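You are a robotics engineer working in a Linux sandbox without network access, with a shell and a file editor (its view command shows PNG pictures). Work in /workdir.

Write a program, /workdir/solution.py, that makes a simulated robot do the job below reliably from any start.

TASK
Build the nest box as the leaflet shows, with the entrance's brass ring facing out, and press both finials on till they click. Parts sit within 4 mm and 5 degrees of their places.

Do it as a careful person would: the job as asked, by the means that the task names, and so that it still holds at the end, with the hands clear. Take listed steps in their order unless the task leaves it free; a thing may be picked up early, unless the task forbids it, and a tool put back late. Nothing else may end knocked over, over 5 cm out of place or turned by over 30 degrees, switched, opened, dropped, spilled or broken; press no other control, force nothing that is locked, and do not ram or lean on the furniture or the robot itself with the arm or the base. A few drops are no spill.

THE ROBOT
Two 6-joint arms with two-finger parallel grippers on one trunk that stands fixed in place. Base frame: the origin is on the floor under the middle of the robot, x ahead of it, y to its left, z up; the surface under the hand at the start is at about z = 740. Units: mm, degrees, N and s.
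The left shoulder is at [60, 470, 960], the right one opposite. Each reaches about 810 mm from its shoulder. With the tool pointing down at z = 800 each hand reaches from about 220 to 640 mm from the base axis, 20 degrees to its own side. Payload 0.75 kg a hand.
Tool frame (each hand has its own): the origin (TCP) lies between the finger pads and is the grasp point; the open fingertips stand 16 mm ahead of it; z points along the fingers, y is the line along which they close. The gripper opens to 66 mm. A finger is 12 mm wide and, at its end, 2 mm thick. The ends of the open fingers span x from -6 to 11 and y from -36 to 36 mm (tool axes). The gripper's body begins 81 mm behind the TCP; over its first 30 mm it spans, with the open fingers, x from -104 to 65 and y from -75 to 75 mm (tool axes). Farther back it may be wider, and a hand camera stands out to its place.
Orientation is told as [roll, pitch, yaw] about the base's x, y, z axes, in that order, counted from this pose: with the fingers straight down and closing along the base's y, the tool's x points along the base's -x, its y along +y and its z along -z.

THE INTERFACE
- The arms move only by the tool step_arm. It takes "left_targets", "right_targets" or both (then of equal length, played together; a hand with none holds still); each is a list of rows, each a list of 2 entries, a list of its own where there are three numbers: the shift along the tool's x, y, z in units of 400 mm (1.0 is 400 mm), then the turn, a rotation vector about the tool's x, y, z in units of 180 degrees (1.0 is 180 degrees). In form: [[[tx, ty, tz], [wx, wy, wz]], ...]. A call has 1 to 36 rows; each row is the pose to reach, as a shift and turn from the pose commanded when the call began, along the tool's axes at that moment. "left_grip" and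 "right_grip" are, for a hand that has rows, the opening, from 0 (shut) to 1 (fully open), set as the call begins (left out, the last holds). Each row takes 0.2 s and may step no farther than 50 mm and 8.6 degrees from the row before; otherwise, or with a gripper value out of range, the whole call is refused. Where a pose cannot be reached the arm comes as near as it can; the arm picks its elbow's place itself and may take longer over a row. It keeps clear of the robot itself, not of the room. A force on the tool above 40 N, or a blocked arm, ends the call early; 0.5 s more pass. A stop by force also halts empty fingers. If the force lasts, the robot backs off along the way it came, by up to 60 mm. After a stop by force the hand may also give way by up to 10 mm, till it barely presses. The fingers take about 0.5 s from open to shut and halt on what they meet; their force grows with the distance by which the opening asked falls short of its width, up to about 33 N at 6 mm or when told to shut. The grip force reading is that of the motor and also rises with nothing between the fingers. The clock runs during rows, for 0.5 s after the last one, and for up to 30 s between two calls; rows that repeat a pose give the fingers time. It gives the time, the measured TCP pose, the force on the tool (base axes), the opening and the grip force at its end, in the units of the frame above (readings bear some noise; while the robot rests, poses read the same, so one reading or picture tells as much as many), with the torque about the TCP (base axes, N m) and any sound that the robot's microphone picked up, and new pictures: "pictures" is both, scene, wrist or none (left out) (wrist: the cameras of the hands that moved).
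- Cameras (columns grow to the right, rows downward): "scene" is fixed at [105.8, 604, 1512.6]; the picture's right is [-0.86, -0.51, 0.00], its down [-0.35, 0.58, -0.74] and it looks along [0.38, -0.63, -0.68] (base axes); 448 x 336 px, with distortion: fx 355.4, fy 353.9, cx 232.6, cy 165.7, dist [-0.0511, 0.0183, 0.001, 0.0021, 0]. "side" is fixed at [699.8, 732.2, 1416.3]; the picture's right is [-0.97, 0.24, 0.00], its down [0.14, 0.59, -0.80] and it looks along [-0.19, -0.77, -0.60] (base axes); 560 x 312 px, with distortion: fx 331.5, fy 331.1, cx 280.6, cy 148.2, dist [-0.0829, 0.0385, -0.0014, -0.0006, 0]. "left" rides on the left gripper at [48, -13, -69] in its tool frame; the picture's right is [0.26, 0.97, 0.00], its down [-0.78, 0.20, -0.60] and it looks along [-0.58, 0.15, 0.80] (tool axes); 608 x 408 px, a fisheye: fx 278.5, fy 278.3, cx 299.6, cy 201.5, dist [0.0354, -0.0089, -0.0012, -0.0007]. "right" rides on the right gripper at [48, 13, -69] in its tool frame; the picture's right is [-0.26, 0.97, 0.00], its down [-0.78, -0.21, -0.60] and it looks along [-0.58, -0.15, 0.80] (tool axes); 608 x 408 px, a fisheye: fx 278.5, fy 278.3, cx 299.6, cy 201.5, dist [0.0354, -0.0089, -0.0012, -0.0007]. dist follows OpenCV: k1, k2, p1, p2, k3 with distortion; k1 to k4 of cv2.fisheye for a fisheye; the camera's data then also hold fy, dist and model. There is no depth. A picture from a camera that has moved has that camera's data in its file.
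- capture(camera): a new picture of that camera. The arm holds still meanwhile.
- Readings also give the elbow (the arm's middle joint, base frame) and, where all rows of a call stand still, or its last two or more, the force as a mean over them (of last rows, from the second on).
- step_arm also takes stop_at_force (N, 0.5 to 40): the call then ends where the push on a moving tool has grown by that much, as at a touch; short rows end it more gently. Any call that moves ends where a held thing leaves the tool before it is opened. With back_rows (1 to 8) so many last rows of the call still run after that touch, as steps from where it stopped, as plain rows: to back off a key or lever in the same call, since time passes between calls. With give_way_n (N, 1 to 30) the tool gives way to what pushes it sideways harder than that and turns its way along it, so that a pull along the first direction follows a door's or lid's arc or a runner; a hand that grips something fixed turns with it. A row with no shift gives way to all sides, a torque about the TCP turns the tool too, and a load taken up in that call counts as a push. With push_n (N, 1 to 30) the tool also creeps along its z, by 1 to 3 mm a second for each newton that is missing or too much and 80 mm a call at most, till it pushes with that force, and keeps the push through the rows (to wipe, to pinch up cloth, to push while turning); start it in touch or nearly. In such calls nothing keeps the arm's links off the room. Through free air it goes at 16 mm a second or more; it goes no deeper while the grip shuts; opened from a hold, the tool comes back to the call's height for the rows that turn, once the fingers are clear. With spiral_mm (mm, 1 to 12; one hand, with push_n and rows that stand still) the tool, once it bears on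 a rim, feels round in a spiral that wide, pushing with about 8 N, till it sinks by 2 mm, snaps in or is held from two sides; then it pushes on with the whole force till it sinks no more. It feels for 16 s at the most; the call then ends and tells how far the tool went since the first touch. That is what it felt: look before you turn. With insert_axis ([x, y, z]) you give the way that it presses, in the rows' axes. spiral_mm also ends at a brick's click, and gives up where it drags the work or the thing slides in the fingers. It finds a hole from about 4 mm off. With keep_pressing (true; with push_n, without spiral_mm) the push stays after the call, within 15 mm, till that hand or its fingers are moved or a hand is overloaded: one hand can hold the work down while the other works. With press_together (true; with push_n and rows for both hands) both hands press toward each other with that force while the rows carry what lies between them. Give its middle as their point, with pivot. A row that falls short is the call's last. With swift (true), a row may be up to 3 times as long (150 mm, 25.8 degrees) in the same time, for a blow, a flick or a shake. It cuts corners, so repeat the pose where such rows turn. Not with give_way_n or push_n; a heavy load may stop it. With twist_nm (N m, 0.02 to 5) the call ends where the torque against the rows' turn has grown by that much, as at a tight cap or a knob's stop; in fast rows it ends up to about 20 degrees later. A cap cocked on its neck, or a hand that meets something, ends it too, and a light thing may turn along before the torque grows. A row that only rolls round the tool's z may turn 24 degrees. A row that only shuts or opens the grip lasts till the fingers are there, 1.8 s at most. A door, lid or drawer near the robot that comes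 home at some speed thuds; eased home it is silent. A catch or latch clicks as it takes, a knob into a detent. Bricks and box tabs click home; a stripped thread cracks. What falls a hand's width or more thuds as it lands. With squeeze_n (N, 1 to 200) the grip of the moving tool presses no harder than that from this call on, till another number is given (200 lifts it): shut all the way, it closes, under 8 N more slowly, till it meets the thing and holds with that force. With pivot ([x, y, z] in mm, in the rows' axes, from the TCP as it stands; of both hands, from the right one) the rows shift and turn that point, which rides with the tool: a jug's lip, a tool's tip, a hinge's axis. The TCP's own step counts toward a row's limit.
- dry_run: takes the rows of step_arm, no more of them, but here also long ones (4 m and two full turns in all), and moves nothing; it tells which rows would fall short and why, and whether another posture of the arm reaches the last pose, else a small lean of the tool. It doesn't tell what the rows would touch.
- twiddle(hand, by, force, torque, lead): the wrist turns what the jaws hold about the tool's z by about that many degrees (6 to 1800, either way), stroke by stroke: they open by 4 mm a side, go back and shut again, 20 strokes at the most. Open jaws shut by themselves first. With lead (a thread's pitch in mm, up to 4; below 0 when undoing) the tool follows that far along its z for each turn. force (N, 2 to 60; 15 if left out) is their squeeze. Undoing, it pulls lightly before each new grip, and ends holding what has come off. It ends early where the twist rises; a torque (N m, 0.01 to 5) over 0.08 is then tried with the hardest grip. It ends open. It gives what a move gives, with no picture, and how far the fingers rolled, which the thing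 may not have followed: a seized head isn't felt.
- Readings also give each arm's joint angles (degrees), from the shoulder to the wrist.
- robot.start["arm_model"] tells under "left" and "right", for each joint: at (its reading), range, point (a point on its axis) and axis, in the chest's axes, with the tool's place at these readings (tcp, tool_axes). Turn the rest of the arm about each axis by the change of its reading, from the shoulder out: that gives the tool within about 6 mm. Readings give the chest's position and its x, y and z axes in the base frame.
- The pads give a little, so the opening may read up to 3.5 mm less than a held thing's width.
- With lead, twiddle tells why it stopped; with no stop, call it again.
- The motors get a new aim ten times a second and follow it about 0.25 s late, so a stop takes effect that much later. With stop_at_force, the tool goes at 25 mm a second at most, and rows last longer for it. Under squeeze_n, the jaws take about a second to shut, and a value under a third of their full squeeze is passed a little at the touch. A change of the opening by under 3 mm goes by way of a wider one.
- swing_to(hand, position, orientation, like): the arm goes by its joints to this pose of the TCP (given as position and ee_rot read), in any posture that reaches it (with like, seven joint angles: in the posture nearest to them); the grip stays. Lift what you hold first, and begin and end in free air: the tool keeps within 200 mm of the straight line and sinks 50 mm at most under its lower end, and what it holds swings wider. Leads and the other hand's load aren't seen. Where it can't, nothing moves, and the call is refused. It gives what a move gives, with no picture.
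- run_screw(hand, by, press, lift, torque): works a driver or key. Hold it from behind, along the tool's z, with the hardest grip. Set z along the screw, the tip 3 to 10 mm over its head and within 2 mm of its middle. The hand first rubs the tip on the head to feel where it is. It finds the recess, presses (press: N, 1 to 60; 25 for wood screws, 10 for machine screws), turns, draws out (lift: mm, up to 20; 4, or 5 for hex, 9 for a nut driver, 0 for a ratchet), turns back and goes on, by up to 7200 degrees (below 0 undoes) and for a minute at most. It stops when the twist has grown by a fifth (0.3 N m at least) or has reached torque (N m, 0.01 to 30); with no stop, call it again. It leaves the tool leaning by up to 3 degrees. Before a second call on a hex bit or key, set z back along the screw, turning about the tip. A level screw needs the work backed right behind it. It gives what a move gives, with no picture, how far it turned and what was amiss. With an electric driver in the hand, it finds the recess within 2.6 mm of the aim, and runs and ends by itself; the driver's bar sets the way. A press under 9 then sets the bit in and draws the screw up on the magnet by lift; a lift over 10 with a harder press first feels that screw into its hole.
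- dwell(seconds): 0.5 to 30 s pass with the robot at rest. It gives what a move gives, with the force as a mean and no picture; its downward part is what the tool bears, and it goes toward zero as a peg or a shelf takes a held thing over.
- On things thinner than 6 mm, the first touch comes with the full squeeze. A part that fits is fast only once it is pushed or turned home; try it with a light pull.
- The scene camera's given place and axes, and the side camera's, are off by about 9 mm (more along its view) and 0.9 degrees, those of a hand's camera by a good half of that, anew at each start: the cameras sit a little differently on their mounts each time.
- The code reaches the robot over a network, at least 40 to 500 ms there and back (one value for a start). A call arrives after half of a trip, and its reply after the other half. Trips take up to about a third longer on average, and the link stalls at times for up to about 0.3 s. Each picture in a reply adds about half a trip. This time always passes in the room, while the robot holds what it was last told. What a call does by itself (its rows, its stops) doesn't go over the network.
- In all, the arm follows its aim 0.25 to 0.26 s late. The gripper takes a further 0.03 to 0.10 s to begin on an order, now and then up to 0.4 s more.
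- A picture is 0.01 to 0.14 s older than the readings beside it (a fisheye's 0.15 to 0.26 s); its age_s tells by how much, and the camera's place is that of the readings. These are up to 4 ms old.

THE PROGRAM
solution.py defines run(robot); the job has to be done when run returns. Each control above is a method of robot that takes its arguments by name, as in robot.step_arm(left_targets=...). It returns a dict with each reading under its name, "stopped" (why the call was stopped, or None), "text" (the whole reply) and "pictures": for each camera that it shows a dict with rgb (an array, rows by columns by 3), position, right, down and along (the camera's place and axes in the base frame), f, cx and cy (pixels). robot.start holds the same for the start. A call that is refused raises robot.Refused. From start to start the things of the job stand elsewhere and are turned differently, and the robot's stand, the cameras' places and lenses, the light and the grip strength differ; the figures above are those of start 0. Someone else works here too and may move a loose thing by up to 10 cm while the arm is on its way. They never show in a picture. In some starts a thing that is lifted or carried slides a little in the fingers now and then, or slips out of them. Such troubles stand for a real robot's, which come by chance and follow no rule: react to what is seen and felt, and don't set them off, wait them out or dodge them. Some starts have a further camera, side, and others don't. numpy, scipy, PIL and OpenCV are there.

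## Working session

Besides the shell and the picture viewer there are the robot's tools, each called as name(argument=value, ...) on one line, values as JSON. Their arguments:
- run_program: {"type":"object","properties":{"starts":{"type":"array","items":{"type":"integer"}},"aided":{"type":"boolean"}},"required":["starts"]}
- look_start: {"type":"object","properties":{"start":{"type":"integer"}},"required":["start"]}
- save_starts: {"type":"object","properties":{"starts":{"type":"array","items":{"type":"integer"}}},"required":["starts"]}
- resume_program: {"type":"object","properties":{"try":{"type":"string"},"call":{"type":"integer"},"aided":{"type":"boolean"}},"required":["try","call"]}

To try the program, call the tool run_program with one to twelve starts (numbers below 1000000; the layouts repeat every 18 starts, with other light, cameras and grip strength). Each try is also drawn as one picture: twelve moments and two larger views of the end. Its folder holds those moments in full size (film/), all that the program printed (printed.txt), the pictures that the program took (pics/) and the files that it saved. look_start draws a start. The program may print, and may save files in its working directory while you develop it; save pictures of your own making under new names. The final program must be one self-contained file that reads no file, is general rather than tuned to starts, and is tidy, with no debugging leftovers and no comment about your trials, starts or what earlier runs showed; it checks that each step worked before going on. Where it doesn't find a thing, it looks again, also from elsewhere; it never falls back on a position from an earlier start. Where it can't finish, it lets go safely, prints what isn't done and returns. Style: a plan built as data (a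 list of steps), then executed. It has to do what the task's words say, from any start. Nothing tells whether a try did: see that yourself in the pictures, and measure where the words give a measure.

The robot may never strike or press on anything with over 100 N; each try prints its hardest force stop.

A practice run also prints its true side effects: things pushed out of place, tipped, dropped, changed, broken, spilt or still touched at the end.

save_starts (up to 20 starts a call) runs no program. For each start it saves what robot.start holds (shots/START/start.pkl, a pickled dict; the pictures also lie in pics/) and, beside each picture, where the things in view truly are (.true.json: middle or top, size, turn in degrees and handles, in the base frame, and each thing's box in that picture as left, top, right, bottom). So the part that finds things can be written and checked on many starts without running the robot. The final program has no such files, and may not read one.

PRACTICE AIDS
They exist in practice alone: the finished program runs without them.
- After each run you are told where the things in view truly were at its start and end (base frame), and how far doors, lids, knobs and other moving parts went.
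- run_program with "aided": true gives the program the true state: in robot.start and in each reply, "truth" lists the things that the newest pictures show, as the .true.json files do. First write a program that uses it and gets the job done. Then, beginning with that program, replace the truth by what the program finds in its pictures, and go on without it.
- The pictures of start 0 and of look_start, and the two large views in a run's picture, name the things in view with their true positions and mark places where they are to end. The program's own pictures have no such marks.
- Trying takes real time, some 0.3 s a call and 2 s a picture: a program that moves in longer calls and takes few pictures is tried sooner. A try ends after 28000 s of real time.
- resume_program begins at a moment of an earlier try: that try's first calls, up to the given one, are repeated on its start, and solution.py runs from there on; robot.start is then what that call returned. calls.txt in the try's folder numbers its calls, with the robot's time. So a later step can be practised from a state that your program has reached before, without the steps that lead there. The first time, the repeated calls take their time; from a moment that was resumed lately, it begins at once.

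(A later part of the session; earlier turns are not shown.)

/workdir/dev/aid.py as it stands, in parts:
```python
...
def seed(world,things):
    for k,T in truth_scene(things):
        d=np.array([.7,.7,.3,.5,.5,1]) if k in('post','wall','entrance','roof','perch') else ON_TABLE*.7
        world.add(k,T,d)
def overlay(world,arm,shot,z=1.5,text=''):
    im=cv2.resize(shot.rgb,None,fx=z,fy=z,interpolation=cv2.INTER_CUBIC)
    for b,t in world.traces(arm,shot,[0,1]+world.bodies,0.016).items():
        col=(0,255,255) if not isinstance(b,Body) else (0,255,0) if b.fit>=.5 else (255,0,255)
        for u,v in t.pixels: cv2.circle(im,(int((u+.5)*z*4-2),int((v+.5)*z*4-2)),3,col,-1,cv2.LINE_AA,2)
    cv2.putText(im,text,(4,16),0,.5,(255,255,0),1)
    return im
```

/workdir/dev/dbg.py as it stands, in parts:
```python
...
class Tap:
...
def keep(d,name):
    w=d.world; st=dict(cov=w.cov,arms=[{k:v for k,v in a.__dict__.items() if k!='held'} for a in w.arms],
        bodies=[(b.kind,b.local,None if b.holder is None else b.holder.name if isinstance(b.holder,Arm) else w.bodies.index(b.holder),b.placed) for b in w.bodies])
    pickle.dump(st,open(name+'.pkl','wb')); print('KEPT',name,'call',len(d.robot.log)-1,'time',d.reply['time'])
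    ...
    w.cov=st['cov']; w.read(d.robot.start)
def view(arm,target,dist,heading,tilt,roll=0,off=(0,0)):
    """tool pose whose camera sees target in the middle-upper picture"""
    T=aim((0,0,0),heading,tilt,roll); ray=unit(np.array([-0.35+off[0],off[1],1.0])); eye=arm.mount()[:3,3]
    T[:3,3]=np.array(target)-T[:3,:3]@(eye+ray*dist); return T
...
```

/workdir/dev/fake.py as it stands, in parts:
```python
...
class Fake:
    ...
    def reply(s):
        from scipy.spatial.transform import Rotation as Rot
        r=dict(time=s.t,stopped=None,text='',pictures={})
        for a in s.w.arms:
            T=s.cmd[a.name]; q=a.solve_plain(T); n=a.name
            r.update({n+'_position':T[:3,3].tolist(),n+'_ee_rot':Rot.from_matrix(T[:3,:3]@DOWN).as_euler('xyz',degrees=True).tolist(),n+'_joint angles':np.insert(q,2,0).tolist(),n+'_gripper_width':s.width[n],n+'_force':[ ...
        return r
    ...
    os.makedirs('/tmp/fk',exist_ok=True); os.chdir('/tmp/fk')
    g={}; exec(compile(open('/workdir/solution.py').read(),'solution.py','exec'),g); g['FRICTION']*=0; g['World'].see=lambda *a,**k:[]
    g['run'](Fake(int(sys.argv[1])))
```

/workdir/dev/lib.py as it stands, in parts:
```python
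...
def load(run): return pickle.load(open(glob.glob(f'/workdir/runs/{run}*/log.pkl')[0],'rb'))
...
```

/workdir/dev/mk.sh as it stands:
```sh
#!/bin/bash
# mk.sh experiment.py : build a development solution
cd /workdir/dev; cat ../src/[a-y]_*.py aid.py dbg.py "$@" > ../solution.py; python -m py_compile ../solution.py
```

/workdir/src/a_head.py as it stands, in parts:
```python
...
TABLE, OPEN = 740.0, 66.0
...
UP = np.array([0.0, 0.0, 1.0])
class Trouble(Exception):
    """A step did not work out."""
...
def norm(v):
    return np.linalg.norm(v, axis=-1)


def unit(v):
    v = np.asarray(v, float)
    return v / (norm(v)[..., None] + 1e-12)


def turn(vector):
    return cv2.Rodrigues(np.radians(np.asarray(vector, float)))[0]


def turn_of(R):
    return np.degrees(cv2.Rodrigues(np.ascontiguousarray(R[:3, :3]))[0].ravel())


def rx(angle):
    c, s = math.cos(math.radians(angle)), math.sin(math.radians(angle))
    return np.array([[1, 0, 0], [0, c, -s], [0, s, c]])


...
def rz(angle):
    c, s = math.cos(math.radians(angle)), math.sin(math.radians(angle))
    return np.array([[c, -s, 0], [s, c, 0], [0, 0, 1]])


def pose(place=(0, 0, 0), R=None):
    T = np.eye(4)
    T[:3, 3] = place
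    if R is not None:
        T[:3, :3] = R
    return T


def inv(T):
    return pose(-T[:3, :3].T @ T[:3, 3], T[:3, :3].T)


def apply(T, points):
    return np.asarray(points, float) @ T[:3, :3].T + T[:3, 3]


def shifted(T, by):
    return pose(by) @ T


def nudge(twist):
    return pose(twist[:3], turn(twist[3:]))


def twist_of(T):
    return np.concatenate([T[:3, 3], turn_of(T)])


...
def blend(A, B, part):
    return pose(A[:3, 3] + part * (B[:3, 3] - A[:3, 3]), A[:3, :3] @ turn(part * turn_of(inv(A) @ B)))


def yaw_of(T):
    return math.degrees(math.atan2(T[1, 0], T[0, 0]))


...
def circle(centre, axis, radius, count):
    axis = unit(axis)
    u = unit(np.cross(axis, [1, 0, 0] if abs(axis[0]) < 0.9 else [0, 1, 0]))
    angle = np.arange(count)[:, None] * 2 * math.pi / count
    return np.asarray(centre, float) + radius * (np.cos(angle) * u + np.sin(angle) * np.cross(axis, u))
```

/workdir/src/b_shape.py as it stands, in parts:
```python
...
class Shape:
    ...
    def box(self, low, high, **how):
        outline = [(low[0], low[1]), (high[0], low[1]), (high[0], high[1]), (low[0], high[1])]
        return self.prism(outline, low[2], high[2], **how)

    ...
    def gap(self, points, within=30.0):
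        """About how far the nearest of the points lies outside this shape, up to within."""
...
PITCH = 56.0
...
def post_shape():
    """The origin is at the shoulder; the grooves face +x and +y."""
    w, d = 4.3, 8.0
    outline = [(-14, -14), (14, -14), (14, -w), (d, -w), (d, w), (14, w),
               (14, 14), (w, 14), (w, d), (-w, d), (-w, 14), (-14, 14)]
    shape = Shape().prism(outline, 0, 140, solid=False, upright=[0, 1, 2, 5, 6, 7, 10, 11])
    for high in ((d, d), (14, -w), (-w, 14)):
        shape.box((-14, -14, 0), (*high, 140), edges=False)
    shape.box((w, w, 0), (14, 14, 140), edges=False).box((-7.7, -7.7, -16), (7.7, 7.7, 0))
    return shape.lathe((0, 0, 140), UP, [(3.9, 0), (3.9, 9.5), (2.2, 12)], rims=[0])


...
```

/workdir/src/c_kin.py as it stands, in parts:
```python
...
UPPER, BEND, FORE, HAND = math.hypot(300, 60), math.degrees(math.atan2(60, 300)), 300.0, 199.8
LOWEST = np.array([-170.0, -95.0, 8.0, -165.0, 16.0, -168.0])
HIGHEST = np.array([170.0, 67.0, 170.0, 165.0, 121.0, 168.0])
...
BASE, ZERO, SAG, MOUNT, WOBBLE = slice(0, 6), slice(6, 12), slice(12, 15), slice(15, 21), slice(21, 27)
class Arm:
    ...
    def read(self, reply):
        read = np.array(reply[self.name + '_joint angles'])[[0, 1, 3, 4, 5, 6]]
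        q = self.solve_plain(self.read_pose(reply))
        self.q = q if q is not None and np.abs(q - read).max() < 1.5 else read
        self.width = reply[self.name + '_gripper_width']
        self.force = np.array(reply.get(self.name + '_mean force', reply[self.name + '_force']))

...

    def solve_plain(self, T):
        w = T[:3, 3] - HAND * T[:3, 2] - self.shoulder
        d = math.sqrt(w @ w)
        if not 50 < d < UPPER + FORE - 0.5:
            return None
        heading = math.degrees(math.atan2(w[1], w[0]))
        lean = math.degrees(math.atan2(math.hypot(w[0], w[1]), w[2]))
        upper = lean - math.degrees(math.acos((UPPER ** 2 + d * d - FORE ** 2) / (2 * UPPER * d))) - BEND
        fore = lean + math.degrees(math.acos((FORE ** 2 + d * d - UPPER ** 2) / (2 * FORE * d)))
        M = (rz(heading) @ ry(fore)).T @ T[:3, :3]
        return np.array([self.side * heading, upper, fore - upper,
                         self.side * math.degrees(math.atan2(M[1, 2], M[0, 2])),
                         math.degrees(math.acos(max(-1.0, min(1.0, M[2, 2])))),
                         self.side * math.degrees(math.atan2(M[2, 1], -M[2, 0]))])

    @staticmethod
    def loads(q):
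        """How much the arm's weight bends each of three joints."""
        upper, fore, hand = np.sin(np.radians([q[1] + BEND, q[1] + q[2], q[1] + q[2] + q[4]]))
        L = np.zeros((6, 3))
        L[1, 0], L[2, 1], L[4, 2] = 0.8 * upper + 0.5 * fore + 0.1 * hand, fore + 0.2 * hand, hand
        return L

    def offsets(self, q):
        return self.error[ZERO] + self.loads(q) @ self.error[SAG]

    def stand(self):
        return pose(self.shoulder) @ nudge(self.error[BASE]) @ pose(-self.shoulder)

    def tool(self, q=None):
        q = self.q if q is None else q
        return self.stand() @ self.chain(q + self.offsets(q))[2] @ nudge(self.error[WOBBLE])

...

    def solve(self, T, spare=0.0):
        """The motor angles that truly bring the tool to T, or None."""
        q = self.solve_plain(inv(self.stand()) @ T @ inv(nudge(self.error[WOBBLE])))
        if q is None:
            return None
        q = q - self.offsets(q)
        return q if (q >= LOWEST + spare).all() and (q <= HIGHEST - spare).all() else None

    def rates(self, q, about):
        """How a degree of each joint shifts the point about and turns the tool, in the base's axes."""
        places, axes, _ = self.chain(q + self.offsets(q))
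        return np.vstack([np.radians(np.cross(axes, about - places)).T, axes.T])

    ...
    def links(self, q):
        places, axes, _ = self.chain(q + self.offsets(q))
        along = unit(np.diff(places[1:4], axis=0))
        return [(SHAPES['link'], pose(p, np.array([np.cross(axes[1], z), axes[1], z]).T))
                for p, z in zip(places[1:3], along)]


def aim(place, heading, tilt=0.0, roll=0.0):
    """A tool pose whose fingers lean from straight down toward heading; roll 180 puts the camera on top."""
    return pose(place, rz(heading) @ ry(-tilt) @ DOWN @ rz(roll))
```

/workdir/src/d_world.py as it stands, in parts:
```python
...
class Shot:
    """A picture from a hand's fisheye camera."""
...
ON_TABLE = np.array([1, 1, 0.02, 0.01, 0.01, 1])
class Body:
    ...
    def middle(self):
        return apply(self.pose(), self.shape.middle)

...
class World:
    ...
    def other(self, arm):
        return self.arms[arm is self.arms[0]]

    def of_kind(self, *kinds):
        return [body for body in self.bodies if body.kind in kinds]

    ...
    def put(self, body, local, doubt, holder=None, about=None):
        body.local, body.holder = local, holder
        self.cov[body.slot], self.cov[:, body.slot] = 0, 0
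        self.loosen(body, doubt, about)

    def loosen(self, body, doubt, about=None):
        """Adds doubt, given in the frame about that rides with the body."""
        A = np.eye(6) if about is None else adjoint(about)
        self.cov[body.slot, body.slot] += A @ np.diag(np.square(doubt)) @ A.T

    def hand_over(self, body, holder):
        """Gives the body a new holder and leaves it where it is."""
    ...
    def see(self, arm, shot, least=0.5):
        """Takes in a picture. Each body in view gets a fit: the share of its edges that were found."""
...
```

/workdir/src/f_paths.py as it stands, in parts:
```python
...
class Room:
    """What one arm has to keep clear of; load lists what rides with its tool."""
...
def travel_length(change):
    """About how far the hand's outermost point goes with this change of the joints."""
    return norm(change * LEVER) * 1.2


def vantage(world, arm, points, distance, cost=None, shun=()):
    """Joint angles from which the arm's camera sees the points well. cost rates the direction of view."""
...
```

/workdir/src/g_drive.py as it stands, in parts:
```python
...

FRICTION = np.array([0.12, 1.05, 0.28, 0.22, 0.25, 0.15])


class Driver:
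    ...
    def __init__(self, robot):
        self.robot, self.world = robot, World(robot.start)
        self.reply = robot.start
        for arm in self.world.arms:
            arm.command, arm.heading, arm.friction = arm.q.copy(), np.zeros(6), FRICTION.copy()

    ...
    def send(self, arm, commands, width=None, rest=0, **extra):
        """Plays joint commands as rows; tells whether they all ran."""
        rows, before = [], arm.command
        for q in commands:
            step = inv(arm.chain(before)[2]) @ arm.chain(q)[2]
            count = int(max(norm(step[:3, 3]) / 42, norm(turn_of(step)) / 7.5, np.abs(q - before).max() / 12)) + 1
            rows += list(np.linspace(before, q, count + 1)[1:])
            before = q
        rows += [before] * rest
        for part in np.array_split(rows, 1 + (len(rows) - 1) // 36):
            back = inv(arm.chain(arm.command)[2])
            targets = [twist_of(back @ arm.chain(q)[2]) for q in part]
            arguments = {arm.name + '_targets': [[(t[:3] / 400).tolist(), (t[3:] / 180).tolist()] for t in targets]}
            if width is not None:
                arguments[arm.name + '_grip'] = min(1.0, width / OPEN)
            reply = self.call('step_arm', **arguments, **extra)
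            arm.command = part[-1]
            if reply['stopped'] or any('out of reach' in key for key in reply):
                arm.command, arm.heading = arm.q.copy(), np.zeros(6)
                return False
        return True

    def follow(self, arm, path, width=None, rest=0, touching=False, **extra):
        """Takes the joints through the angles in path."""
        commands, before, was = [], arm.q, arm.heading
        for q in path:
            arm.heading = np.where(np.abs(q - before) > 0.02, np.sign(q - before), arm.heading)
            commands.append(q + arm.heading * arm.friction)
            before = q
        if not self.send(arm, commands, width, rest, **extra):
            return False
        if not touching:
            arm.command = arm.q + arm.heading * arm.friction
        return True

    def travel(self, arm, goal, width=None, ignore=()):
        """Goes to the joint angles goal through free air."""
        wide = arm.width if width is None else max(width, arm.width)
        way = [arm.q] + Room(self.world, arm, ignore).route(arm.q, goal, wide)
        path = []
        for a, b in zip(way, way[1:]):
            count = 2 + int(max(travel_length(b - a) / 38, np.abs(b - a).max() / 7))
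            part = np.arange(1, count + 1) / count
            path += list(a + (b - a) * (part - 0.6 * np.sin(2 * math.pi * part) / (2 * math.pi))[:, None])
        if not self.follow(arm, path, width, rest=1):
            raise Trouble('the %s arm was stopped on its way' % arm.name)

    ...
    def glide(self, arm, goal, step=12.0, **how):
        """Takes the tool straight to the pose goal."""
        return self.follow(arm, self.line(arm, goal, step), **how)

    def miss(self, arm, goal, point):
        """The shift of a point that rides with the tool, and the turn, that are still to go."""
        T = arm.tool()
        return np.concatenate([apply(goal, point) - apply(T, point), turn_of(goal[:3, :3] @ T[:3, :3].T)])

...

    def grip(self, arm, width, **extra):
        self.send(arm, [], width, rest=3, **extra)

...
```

View /workdir/v/m.png

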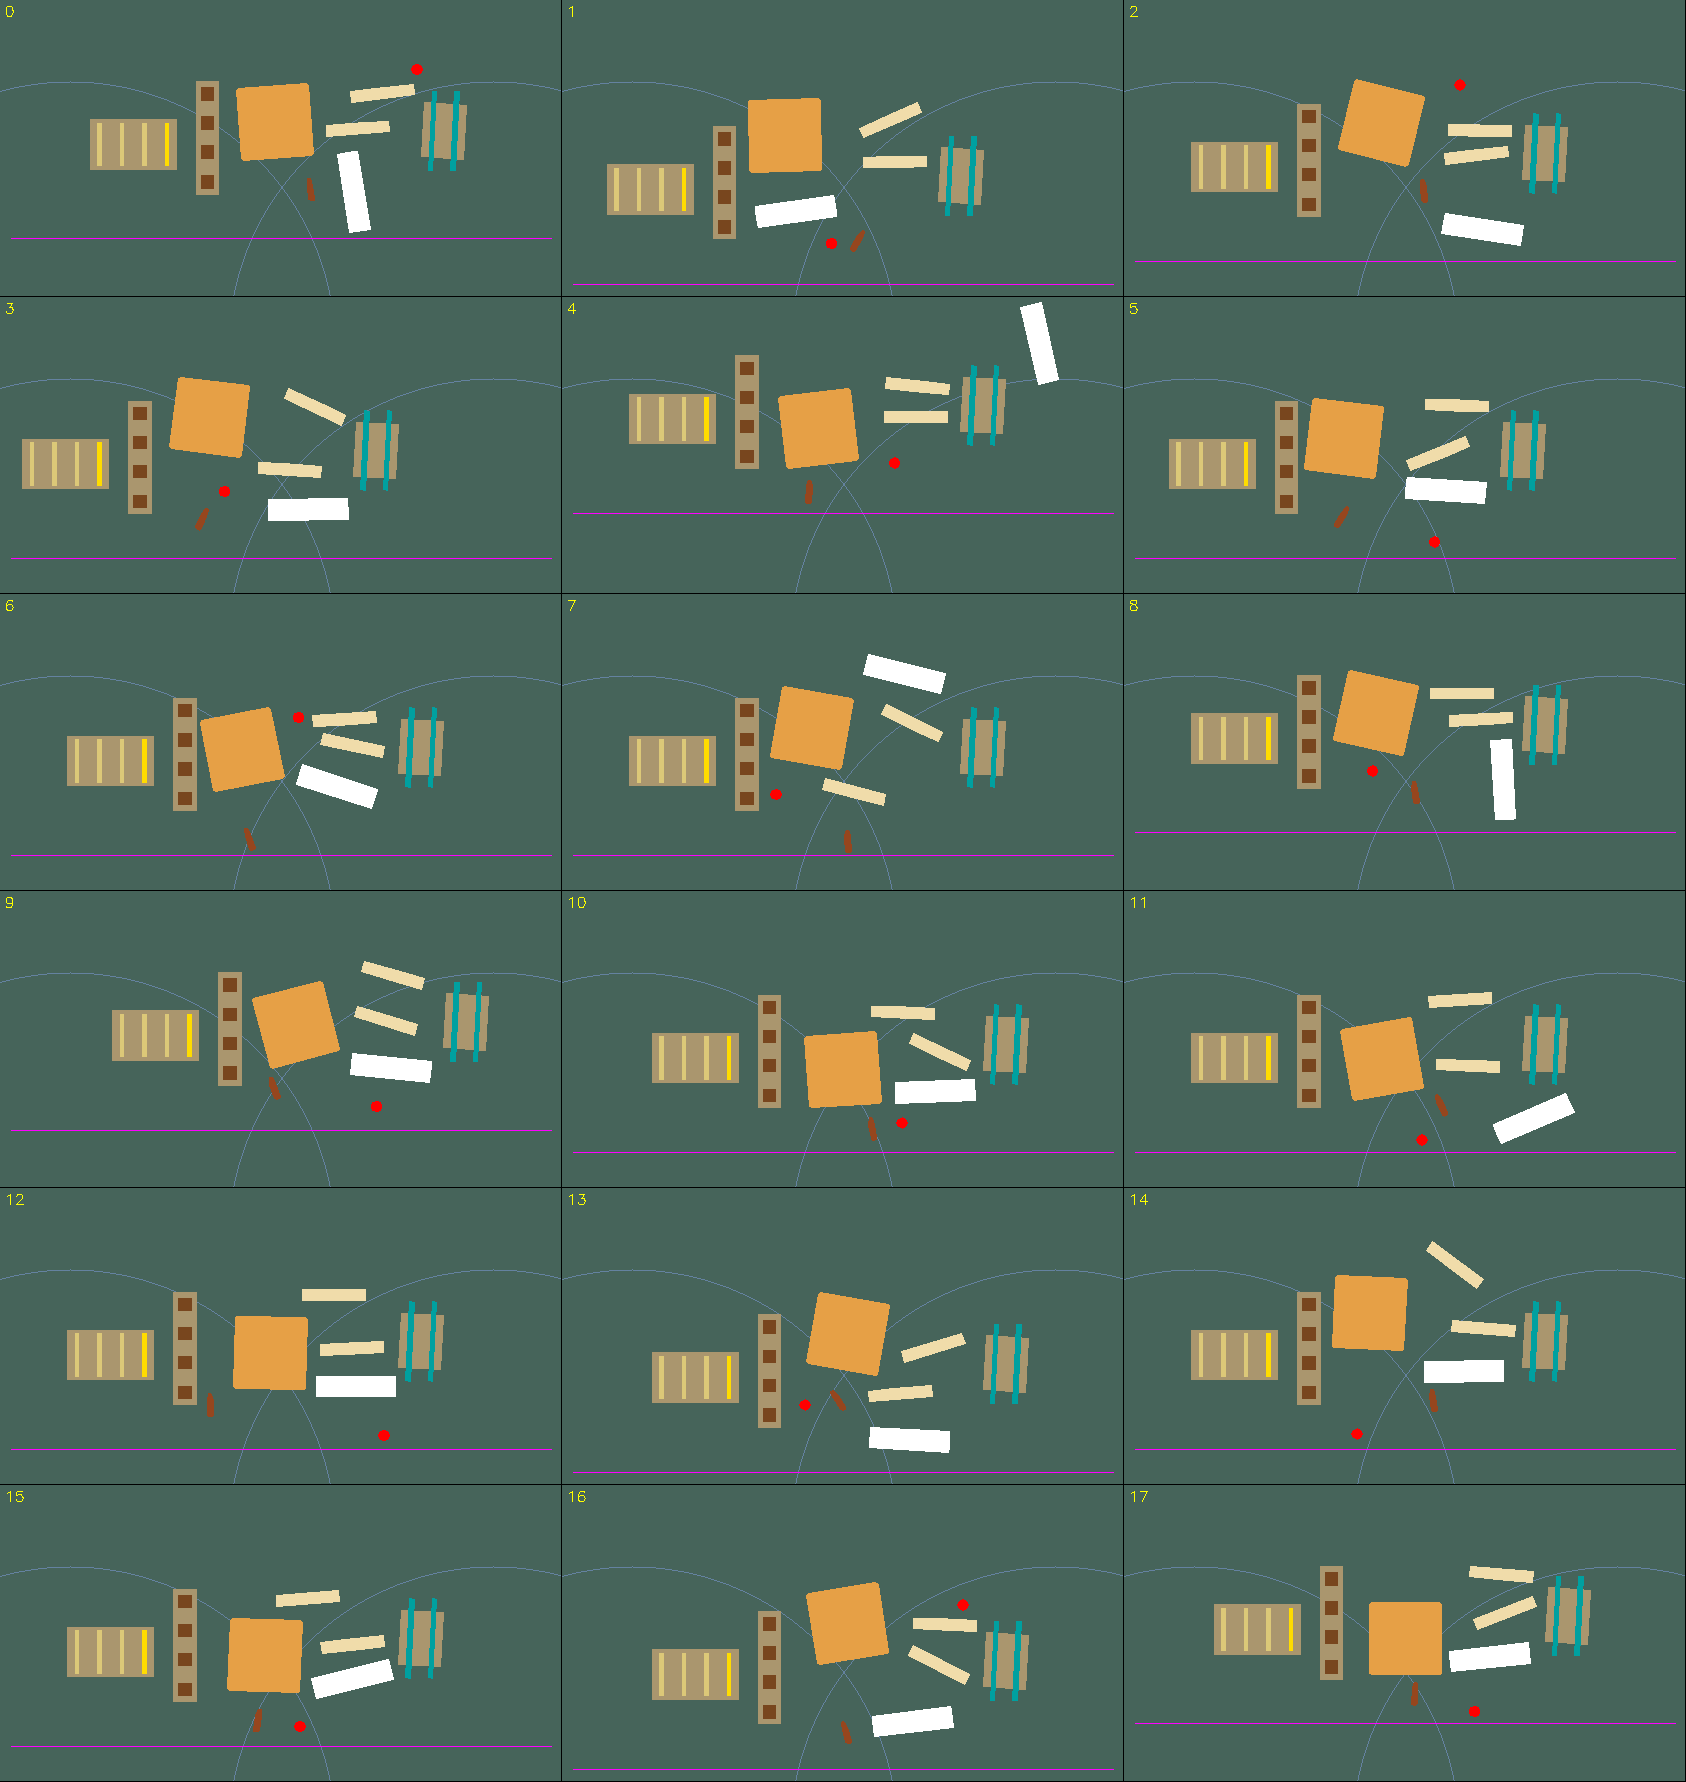

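```bash
cd /workdir/src; python - <<'E'
s=open('c_kin.py').read()
a=s.index("    def solve_plain(self, T):"); b=s.index("    def offsets(self, q):")
s=s[:a]+'''    def solve_plain(self, T):
        """The joint angles of a flawless arm for one pose or many; not a number where out of reach."""
        w = T[..., :3, 3] - HAND * T[..., :3, 2] - self.shoulder
        d = norm(w)
        d = np.where((d > 50) & (d < UPPER + FORE - 0.5), d, np.nan)
        heading, lean = np.arctan2(w[..., 1], w[..., 0]), np.arccos(w[..., 2] / d)
        upper = lean - np.arccos((UPPER ** 2 + d * d - FORE ** 2) / (2 * UPPER * d)) - math.radians(BEND)
        fore = lean + np.arccos((FORE ** 2 + d * d - UPPER ** 2) / (2 * FORE * d))
        c, s, cf, sf = (f(angle)[..., None] for angle in (heading, fore) for f in (np.cos, np.sin))
        out, y = c * T[..., 0, :3] + s * T[..., 1, :3], c * T[..., 1, :3] - s * T[..., 0, :3]
        x, z = cf * out - sf * T[..., 2, :3], sf * out + cf * T[..., 2, :3]
        q = [self.side * heading, upper, fore - upper, self.side * np.arctan2(y[..., 2], x[..., 2]),
             np.arccos(z[..., 2].clip(-1, 1)), self.side * np.arctan2(z[..., 1], -z[..., 0])]
        return np.degrees(np.stack(q, -1))

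    @staticmethod
    def loads(q):
        """How much the arm's weight bends each of three joints."""
        q = np.radians(q)
        upper, fore = np.sin(q[..., 1] + math.radians(BEND)), np.sin(q[..., 1] + q[..., 2])
        hand = np.sin(q[..., 1] + q[..., 2] + q[..., 4])
        L = np.zeros(q.shape + (3,))
        L[..., 1, 0], L[..., 2, 1], L[..., 4, 2] = 0.8 * upper + 0.5 * fore + 0.1 * hand, fore + 0.2 * hand, hand
        return L

'''+s[b:]
a=s.index("    def solve(self, T, spare=0.0):"); b=s.index("    def rates(")
s=s[:a]+'''    def solve_all(self, T):
        """The motor angles that truly bring the tool to each pose."""
        q = self.solve_plain(inv(self.stand()) @ T @ inv(nudge(self.error[WOBBLE])))
        return q - self.offsets(q)

    def solve(self, T, spare=0.0):
        q = self.solve_all(T)
        return q if ((q >= LOWEST + spare) & (q <= HIGHEST - spare)).all() else None

    def strain(self, T):
        """For each pose, a price that rises near the joints' limits and is endless past them."""
        q = self.solve_all(T)
        room = np.minimum(q - LOWEST, HIGHEST - q)
        price = ((1 - room / [20, 10, 35, 25, 25, 25]).clip(0) ** 2).sum(-1) * 10 + np.abs(q[..., 3]) / 90
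        return np.where((room > 2).all(-1), price, np.inf)

'''+s[b:]
s=s.replace("self.q = q if q is not None and np.abs(q - read).max() < 1.5 else read","self.q = q if (np.abs(q - read) < 1.5).all() else read")
s=s.replace("LOWEST = np.array([-170.0, -95.0, 8.0,","LOWEST = np.array([-170.0, -95.0, 26.0,")
open('c_kin.py','w').write(s)

s=open('g_drive.py').read()
a=s.index("    def follow("); b=s.index("    def travel(")
s=s[:a]+'''    def follow(self, arm, path, width=None, rest=0, touching=False, **extra):
        """Takes the joints through the angles in path."""
        commands, before, start = [], arm.q, arm.q
        lead, moved = arm.command - arm.q, np.zeros(6, bool)
        for q in path:
            going = np.abs(q - before) > 0.02
            fresh = going & (np.sign(q - before) != arm.heading)
            arm.heading = np.where(going, np.sign(q - before), arm.heading)
            lead = np.where(fresh | (np.abs(q - start) > 3), arm.heading * FRICTION, lead)
            commands.append(q + lead)
            before, moved = q, moved | going
        if not self.send(arm, commands, width, rest, **extra):
            return False
        if not touching:
            trust = moved * np.where(np.abs(arm.q - start) > 3, 0.8, 0.4)
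            arm.command = arm.command + trust * (arm.q + arm.heading * FRICTION - arm.command)
        return True

'''+s[b:]
a=s.index("    def miss("); b=s.index("    def grip(")
s=s[:a]+'''    def steer(self, arm, goal, gauge):
        """One small step toward goal. A joint that turns back stops less surely, so few are made to."""
        T = arm.tool()
        miss, J = gauge @ miss_of(T, goal), gauge @ arm.rates(arm.q, T[:3, 3])
        best = (math.inf, None)
        for used in itertools.product((0, 1), repeat=6):
            K = J * used
            step = np.linalg.solve(K.T @ K + 0.05 * np.eye(6), K.T @ miss)
            back = step * arm.heading < 0
            noise = np.where(back, TURN_BACK, 0.05) * norm(K.T)
            price = ((miss - K @ step) ** 2).sum() + (noise ** 2).sum() + 3 * back[1]
            best = min(best, (price, step), key=lambda option: option[0])
        if np.abs(best[1]).max() < 0.03:
            best = (0, 0.7 * np.linalg.lstsq(J, miss, rcond=None)[0])
        self.follow(arm, [arm.q + best[1].clip(-4, 4)])

    def settle(self, arm, goal, gauge, tries=8):
        for _ in range(tries):
            if np.abs(gauge @ miss_of(arm.tool(), goal)).max() < 1:
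                return True
            self.steer(arm, goal, gauge)
        return np.abs(gauge @ miss_of(arm.tool(), goal)).max() < 1

    def push(self, arm, force, point, rest=1):
        """Commands the joints so far past where they are that the tool presses with this force at point."""
        torque = np.degrees(arm.rates(arm.q, point)[:3].T @ force) / 1000
        arm.heading = np.where(np.abs(torque) > 0.1 * STIFFNESS, np.sign(torque), 0)
        goal = arm.q + arm.heading * FRICTION + torque / STIFFNESS
        return self.send(arm, np.linspace(arm.command, goal, 3)[1:], rest=rest)

    def relax(self, arm):
        arm.heading = np.zeros(6)
        self.send(arm, [arm.q])

'''+s[b:]
s=s.replace('''FRICTION = np.array([0.12, 1.05, 0.28, 0.22, 0.25, 0.15])
''','''FRICTION = np.array([0.16, 1.1, 0.33, 0.25, 0.25, 0.2])
TURN_BACK = np.array([0.07, 0.25, 0.18, 0.25, 0.25, 0.25])
STIFFNESS = np.array([12.0, 12.0, 14.0, 3.0, 4.0, 2.0])


def miss_of(T, goal):
    return np.concatenate([goal[:3, 3] - T[:3, 3], turn_of(goal[:3, :3] @ T[:3, :3].T)])


def gauge_for(goal, points, axis, across, along, angle):
    """Rows that measure a miss of the tool at these points, in units of what is allowed across and along axis."""
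    ways = np.vstack([unit(circle((0, 0, 0), axis, 1, 4)[:2]) / across, axis / along])
    rows = [np.hstack([ways, np.radians(np.cross(p - goal[:3, 3], ways))]) for p in np.atleast_2d(points)]
    return np.vstack(rows + [np.eye(6)[3:] / angle])
''').replace("arm.command, arm.heading, arm.friction = arm.q.copy(), np.zeros(6), FRICTION.copy()","arm.command, arm.heading = arm.q.copy(), np.zeros(6)")
open('g_drive.py','w').write(s)
s=open('b_shape.py').read()
s=s.replace("shape.box((w, w, 0), (14, 14, 140), edges=False).box((-7.7, -7.7, -16), (7.7, 7.7, 0))","shape.box((w, w, 0), (14, 14, 140), edges=False).box((-7.7, -7.7, -16), (7.7, 7.7, 0), edges=False)")
open('b_shape.py','w').write(s)
E
cat > h_grips.py <<'E'
# ---------------------------------------------------------------- grips and places

X, Y = np.eye(3)[:2]
PAD = np.array([3.0, 0.0, 8.0])


class Grip:
    """The tool's pose in a part's frame. A loose grip will only do to bring the part nearer."""

    def __init__(self, T, width, price, loose):
        self.T, self.width, self.price, self.loose = T, width, price, loose
        self.open = min(OPEN, width + 16)


def pinches(point, closing, ahead, tilts, width, price=0.0, loose=False):
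    grips = []
    for tilt, y in itertools.product(tilts, (closing, -closing)):
        z = turn(closing * tilt) @ ahead
        T = pose(point, np.array([np.cross(y, z), y, z]).T) @ pose(-PAD)
        grips.append(Grip(T, width, price + (tilt / 40) ** 2, loose))
    return grips


def around(point, tilts, width, **how):
    return [g for yaw in range(0, 360, 15) for g in pinches(point, rz(yaw) @ Y, -UP, tilts, width, **how)]


TILTS = (0, 12, -12, 24, -24, 36, -36, 48, -48, 60, -60, 72, -72)
WALL_GRIPS = [g for x, z in itertools.product((0, 16, -16), (119, 127))
              for g in pinches((x, 0, z), Y, -UP, TILTS, 8, abs(x) / 20 + (z - 119) / 8)]
GRIPS = {
    'post': [g for closing in (X, Y) for g in pinches((0, 0, 106), closing, -UP, TILTS, 28)],
    'wall': WALL_GRIPS, 'entrance': WALL_GRIPS,
    'gable': pinches((0, 0, 42), Y, -UP, TILTS, 24) + around((0, 0, 84), (20, 40, 60), 7.7, price=3, loose=True),
    'roof': [g for end, z in itertools.product((1, -1), (25, 55, 85))
             for g in pinches((-79 * end, 0, z), Y, end * X, TILTS, 10, abs(z - 55) / 60)],
    'ridge': [g for x in (0, 25, -25, 65, -65)
              for g in pinches((x, 0, 14), Y, -UP, TILTS, 46, (x / 25) ** 2, loose=abs(x) > 30)],
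    'finial': around((0, 0, 13), (0, 15, 30, 45, 60), 22),
    'perch': pinches((-19, 0, 3), Y, -UP, TILTS, 13.2),
    'floor': [g for quarter, y in itertools.product(range(0, 360, 90), (PITCH, -PITCH))
              for g in pinches(rz(quarter) @ [72, y, 18], rz(quarter) @ X, -UP, (0, 12, -12), 16)],
}
HALF_TURN = [np.eye(4), pose(R=rz(180))]
SAME = {
    'post': [np.eye(4)], 'entrance': [np.eye(4)], 'wall': HALF_TURN, 'gable': HALF_TURN, 'ridge': HALF_TURN,
    'roof': HALF_TURN + [pose((0, 0, 110), rx(180)) @ T for T in HALF_TURN],
    'finial': [pose(R=rz(a)) for a in range(0, 360, 15)], 'perch': [pose(R=rx(a)) for a in range(0, 360, 15)],
}


class Place:
    """Where a part sits in the floor board's frame: it goes in along axis by depth, and meets its mates at points."""

    def __init__(self, kind, T, axis, depth, points):
        self.kind, self.T, self.axis, self.depth = kind, T, unit(axis), depth
        self.points = apply(T, points)

    def at(self, out):
        return shifted(self.T, -self.axis * out)


def post_place(x, y):
    return Place('post', pose((x * PITCH, y * PITCH, 18), rz(math.degrees(math.atan2(y, x)) + 135)), -UP, 16,
                 [(0, 0, -16)])


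def wall_place(kind, yaw):
    return Place(kind, pose(R=rz(yaw)) @ pose((0, -PITCH, 18)), -UP, 140, [(46, 0, 0), (-46, 0, 0)])


def gable_place(x):
    return Place('gable', pose((x * PITCH, 0, 158), rz(90)), -UP, 12, [(PITCH, 0, 0), (-PITCH, 0, 0)])


def roof_place(y):
    out, up = unit([0, y, 1]), unit([0, -y, 1])
    T = pose([0, y * 53.9, 190.1] + 5 * out - 55 * up, np.array([np.cross(out, up), out, up]).T)
    return Place('roof', T, -out, 15, [(PITCH, -5, 55), (-PITCH, -5, 55)])


def finial_place(x):
    return Place('finial', pose((x * PITCH, 0, 251)), -UP, 10, [(0, 0, 0)])


PERCH_PLACE = Place('perch', pose((-60, 0, 78)), X, 16, [(16, 0, 0)])
RIDGE_PLACE = Place('ridge', pose((0, 0, 229)), -UP, 32, [(PITCH, 0, 0), (-PITCH, 0, 0)])
REACH_BACK, LIFT, STAND_OFF = 50.0, 40.0, 16.0


def backed(T):
    """Where the hand waits before it takes the grip T, and where it goes after letting go."""
    T = np.array(T)
    way = unit(0.6 * UP - T[..., :3, 2])
    T[..., :3, 3] += REACH_BACK * way
    return T


def hand_fits(room, poses, width, least):
    """Whether the open hand and its arm are free at each of these poses."""
    for T in poses:
        q = room.arm.solve(T)
        if q is None or room.gap(room.arm.hand(T, width)[:2], least + 1, least) < least:
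            return False
        if room.gap(room.arm.hand(T, width)[2:] + room.arm.links(q), 9.0, 8.0) < 8:
            return False
    return True


def options_for(world, part, ends, loose=False, arms=None):
    """Ways to take part to one of the ends (each a list of poses that it passes through), cheapest first."""
    found, ends = [], np.array(ends)
    grips = [grip for grip in GRIPS[part.kind] if loose or not grip.loose]
    tools = np.array([grip.T for grip in grips])
    at = part.pose() @ tools
    for arm in arms or world.arms:
        taking = arm.strain(np.array([at, backed(at), shifted(at, UP * LIFT)])).max(0) + [g.price for g in grips]
        able = np.nonzero(np.isfinite(taking))[0]
        there = ends[:, :, None] @ tools[able]
        price = arm.strain(np.concatenate([there, backed(there[:, -1:])], 1)).max(1) + taking[able]
        found += [(price[e, g], arm, grips[able[g]], e) for e, g in zip(*np.nonzero(np.isfinite(price)))]
    return sorted(found, key=lambda option: option[0])


def first_free(world, part, ends, options, shun=()):
    """The first of the options in which the hand is free both where it takes the part and where it leaves it."""
    rooms = {arm: Room(world, arm, [part], with_other=False) for arm in world.arms}
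    takes = {}
    for option in options[:1500]:
        _, arm, grip, end = option
        if (arm, grip) not in takes:
            T = part.pose() @ grip.T
            takes[arm, grip] = grip not in shun and hand_fits(rooms[arm], [T, blend(T, backed(T), 0.5), backed(T)],
                                                              grip.open, 0.8)
        if takes[arm, grip]:
            poses = [T @ grip.T for T in ends[end][::-1]]
            if hand_fits(rooms[arm], poses + [backed(poses[0])], grip.width + 8, 0.8):
                return option
    return None


def ends_of(floor, place):
    return [[floor @ place.at(out) @ same for out in (place.depth + STAND_OFF, place.depth / 2, 0)]
            for same in SAME[place.kind]]


E
cat > i_skills.py <<'E'
# ---------------------------------------------------------------- handling

SLIP = np.array([1.5, 0.3, 1.5, 0.8, 2.0, 0.8])


class Builder(Driver):

    @property
    def floor(self):
        return self.world.of_kind('floor')[0]

    def park(self, arm):
        goal = arm.solve(aim((300, -330 * arm.side, 1090), 25 * arm.side, 15))
        if travel_length(goal - arm.q) > 60:
            self.travel(arm, goal)

    def hold_look(self, arm, slip=1.0):
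        """Measures anew how the part lies between the fingers."""
        part = arm.held
        self.world.loosen(part, SLIP * slip, inv(part.local) @ pose(PAD))
        self.look(arm)

    def take(self, arm, part, grip):
        world = self.world
        self.park(world.other(arm))
        self.travel(arm, arm.solve(backed(part.pose() @ grip.T), -2), grip.open)
        self.look(arm)
        goal = part.pose() @ grip.T
        gauge = gauge_for(goal, apply(goal, PAD), UP, 1.2, 1.2, 1.5)
        self.glide(arm, blend(goal, backed(goal), 0.35))
        self.steer(arm, blend(goal, backed(goal), 0.15), gauge)
        self.steer(arm, goal, gauge)
        self.settle(arm, goal, gauge, 4)
        note('at grip', miss_of(arm.tool(), goal))
        self.grip(arm, 0)
        note('width', arm.width, self.reply[arm.name + '_finger_force'])
        off = twist_of(inv(grip.T) @ inv(part.pose()) @ arm.tool()) * [1, 0, 1, 0, 1, 0]
        local = inv(grip.T @ nudge(off))
        world.put(part, local, [1.2, 0.6, 1.2, 1, 1.5, 1], arm, inv(local) @ pose(PAD))
        arm.held, arm.grip = part, grip

    def lift(self, arm):
        self.glide(arm, shifted(arm.tool(), UP * LIFT), 7)
        self.hold_look(arm)
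        note('lifted', arm.width, arm.held.fit, twist_of(arm.held.local @ arm.grip.T))

    def observe(self, arm, points, distance=170, cost=None):
        q = vantage(self.world, arm, points, distance, cost)
        if q is not None:
            self.travel(arm, q, OPEN)
            self.look(arm)
        return q is not None

    def insert(self, arm, place, same):
        world, part = self.world, arm.held

        def goal(out):
            return self.floor.pose() @ place.at(out) @ same @ inv(part.local)

        def state():
            m = twist_of(inv(self.floor.pose() @ place.T) @ part.pose() @ inv(same))
            return m

        self.travel(arm, arm.solve(goal(place.depth + STAND_OFF), -2))
        self.hold_look(arm)
        note('carried', part.fit, twist_of(part.local @ arm.grip.T))
        axis = self.floor.pose()[:3, :3] @ place.axis
        mouth = apply(self.floor.pose(), place.points) - axis * place.depth
        self.observe(world.other(arm), mouth - axis * 8, cost=lambda v: 40 * abs(v @ axis))
        note('observed', part.fit, twist_of(part.local @ arm.grip.T))
        gauge = gauge_for(goal(place.depth), mouth, axis, 0.6, 2.0, 1.0)
        for out in (11, 7, 4, 2.5):
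            self.steer(arm, goal(place.depth + out), gauge)
            note('  near', out, miss_of(arm.tool(), goal(place.depth + out)), np.abs(gauge @ miss_of(arm.tool(), goal(place.depth + out))).max())
        self.settle(arm, goal(place.depth + 2), gauge)
        note('  mouth', gauge @ miss_of(arm.tool(), goal(place.depth + 2)), arm.force)
        self.look(world.other(arm))
        out = place.depth + 2
        while out > 0:
            step = min(out + 0.5, 3.5 if place.depth - out < 12 else 20)
            path = [arm.q + arm.solve_all(goal(o)) - arm.solve_all(goal(out)) for o in np.linspace(out, out - step, 2 + int(step / 6))[1:]]
            before = arm.tool()
            self.follow(arm, path, touching=True)
            out -= step
            left = miss_of(arm.tool(), goal(0))[:3] @ axis
            note('  in', round(out, 1), round(left, 1), state(), arm.force)
            if left - out > 4:
                break
        for force in (5, 10):
            self.push(arm, axis * force, apply(self.floor.pose(), place.points.mean(0)))
            note('  push', force, state(), arm.force, arm.width)
        self.relax(arm)
        self.hold_look(arm)
        self.look(world.other(arm))
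        note('  seated', state())
        return abs(miss_of(arm.tool(), goal(0))[:3] @ axis) < 3

    def release(self, arm, holder, width):
        part = arm.held
        self.world.hand_over(part, holder)
        arm.held = None
        self.grip(arm, width)
        self.glide(arm, backed(arm.tool()), 9)
        self.world.loosen(part, [1, 1, 1, 1, 1, 1])
        self.look(arm)

    def fit(self, place):
        world = self.world
        ends = ends_of(self.floor.pose(), place)
        choices = []
        for part in world.of_kind(place.kind):
            if not part.placed:
                option = first_free(world, part, ends, options_for(world, part, ends))
                if option:
                    choices.append((option[0], part, *option[1:]))
        if not choices:
            raise Trouble('no grip for the ' + place.kind)
        price, part, arm, grip, end = min(choices, key=lambda choice: choice[0])
        note('FIT', place.kind, round(price, 1), arm.name, part.middle(), 'z', (part.pose() @ grip.T)[:3, 2], grip.T[:3, 3])
        self.take(arm, part, grip)
        self.lift(arm)
        if not self.insert(arm, place, SAME[place.kind][end]):
            raise Trouble('not seated')
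        self.release(arm, self.floor, grip.width + 9)
        part.placed = True
        note('DONE', part.fit, twist_of(inv(place.T) @ part.local @ inv(SAME[place.kind][end])))

    def drag(self, goal):
        world, floor = self.world, self.floor
        start = floor.pose()
        ends = [[start, blend(start, goal, 0.5), goal]]
        price, arm, grip, _ = first_free(world, floor, ends, options_for(world, floor, ends))
        grip.open = 24
        note('DRAG', arm.name, grip.T[:3, 3])
        self.take(arm, floor, grip)
        world.hand_over(floor, None)
        self.glide(arm, shifted(goal @ grip.T, UP * 2), 6, touching=True)
        note('dragged', miss_of(arm.tool(), goal @ grip.T), arm.force, arm.width)
        self.relax(arm)
        there = arm.tool() @ inv(grip.T)
        world.put(floor, pose((*there[:2, 3], TABLE), rz(yaw_of(there))), ON_TABLE * [2, 2, 1, 1, 1, 8], None, pose(grip.T[:3, 3]))
        arm.held = None
        self.grip(arm, 23)
        self.glide(arm, backed(arm.tool()), 9)
        self.look(arm)
        note('floor', floor.fit, twist_of(floor.pose()), twist_of(goal))


E
cd ../dev; python - <<'E'
s=open('dbg.py').read()
s=s[:s.index('def view(')]+'''def note(*a): print(len(TAP.log)-1,*[round(x,2) if isinstance(x,float) else x for x in a])
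class Dev(Builder):
    def look(d,arm):
        s=Builder.look(d,arm); n=len(d.robot.log)-1
        cv2.imwrite(f'o{n:04d}.jpg',overlay(d.world,arm,s,1.5,f'{n} {arm.name}')[...,::-1])
        bad=[f'{b.kind}:{b.fit*100:.0f}/{b.seen}' for b in d.world.bodies if b.seen>25 and b.fit<.55]
        if bad: print('   poor',n,*bad)
        return s
def run(robot):
    global TAP
    TAP=Tap(robot); t0=time.time(); d=Dev(TAP)
    try: experiment(d)
    finally:
        keep(d,'last'); pickle.dump(TAP.log,open('log.pkl','wb')); print('real',round(time.time()-t0),'cpu',round(time.process_time()))
def begin(d,k):
    w=d.world; L,R=w.arms
    seed(w,pickle.load(open('/workdir/dev/truths.pkl','rb'))[k%18])
    f=d.floor; f.local=pose(f.local[:3,3],rz((yaw_of(f.local)+45)%90-45))
    for a in w.arms: w.see(a,Shot(d.robot.start['pictures'][a.name]))
    for a in w.arms:
        d.park(w.other(a))
        for T in (aim((430,-150*a.side,1020),40*a.side,15),aim((450,-200*a.side,1020),40*a.side,25,150)):
            d.travel(a,a.solve(T)); d.look(a)
PLACES=[post_place(1,-1),post_place(1,1),post_place(-1,-1),post_place(-1,1),wall_place('wall',90),wall_place('wall',0),wall_place('wall',180),wall_place('entrance',-90),PERCH_PLACE,gable_place(1),gable_place(-1),roof_place(1),roof_place(-1),RIDGE_PLACE,finial_place(1),finial_place(-1)]
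'''
open('dbg.py','w').write(s)
E
cat > e4.py <<'E'
def experiment(d):
    begin(d,15); d.drag(pose((415,60,740)))
    keep(d,'k0')
    for i,p in enumerate(PLACES):
        d.fit(p); keep(d,f'k{i+1}')
E
./mk.sh e4.py; sed -i "s/g\['FRICTION'\]\*=0;/g['FRICTION']*=0; g['STIFFNESS']*=1e4;/" fake.py; python fake.py 15 2>&1| grep -v '^[0-9]*   \|poor' | grep 'FIT\|DRAG\|real\|Err\|Trou\|line'
```

```text
11 DRAG left [-72.  53.  26.]
  File "solution.py", line 1384, in run
  File "solution.py", line 1399, in experiment
  File "solution.py", line 1364, in keep
_pickle.PicklingError: Can't pickle <class 'Grip'>: attribute lookup Grip on builtins failed
  File "/workdir/dev/fake.py", line 29, in <module>
  File "solution.py", line 1386, in run
  File "solution.py", line 1364, in keep
_pickle.PicklingError: Can't pickle <class 'Grip'>: attribute lookup Grip on builtins failed
```

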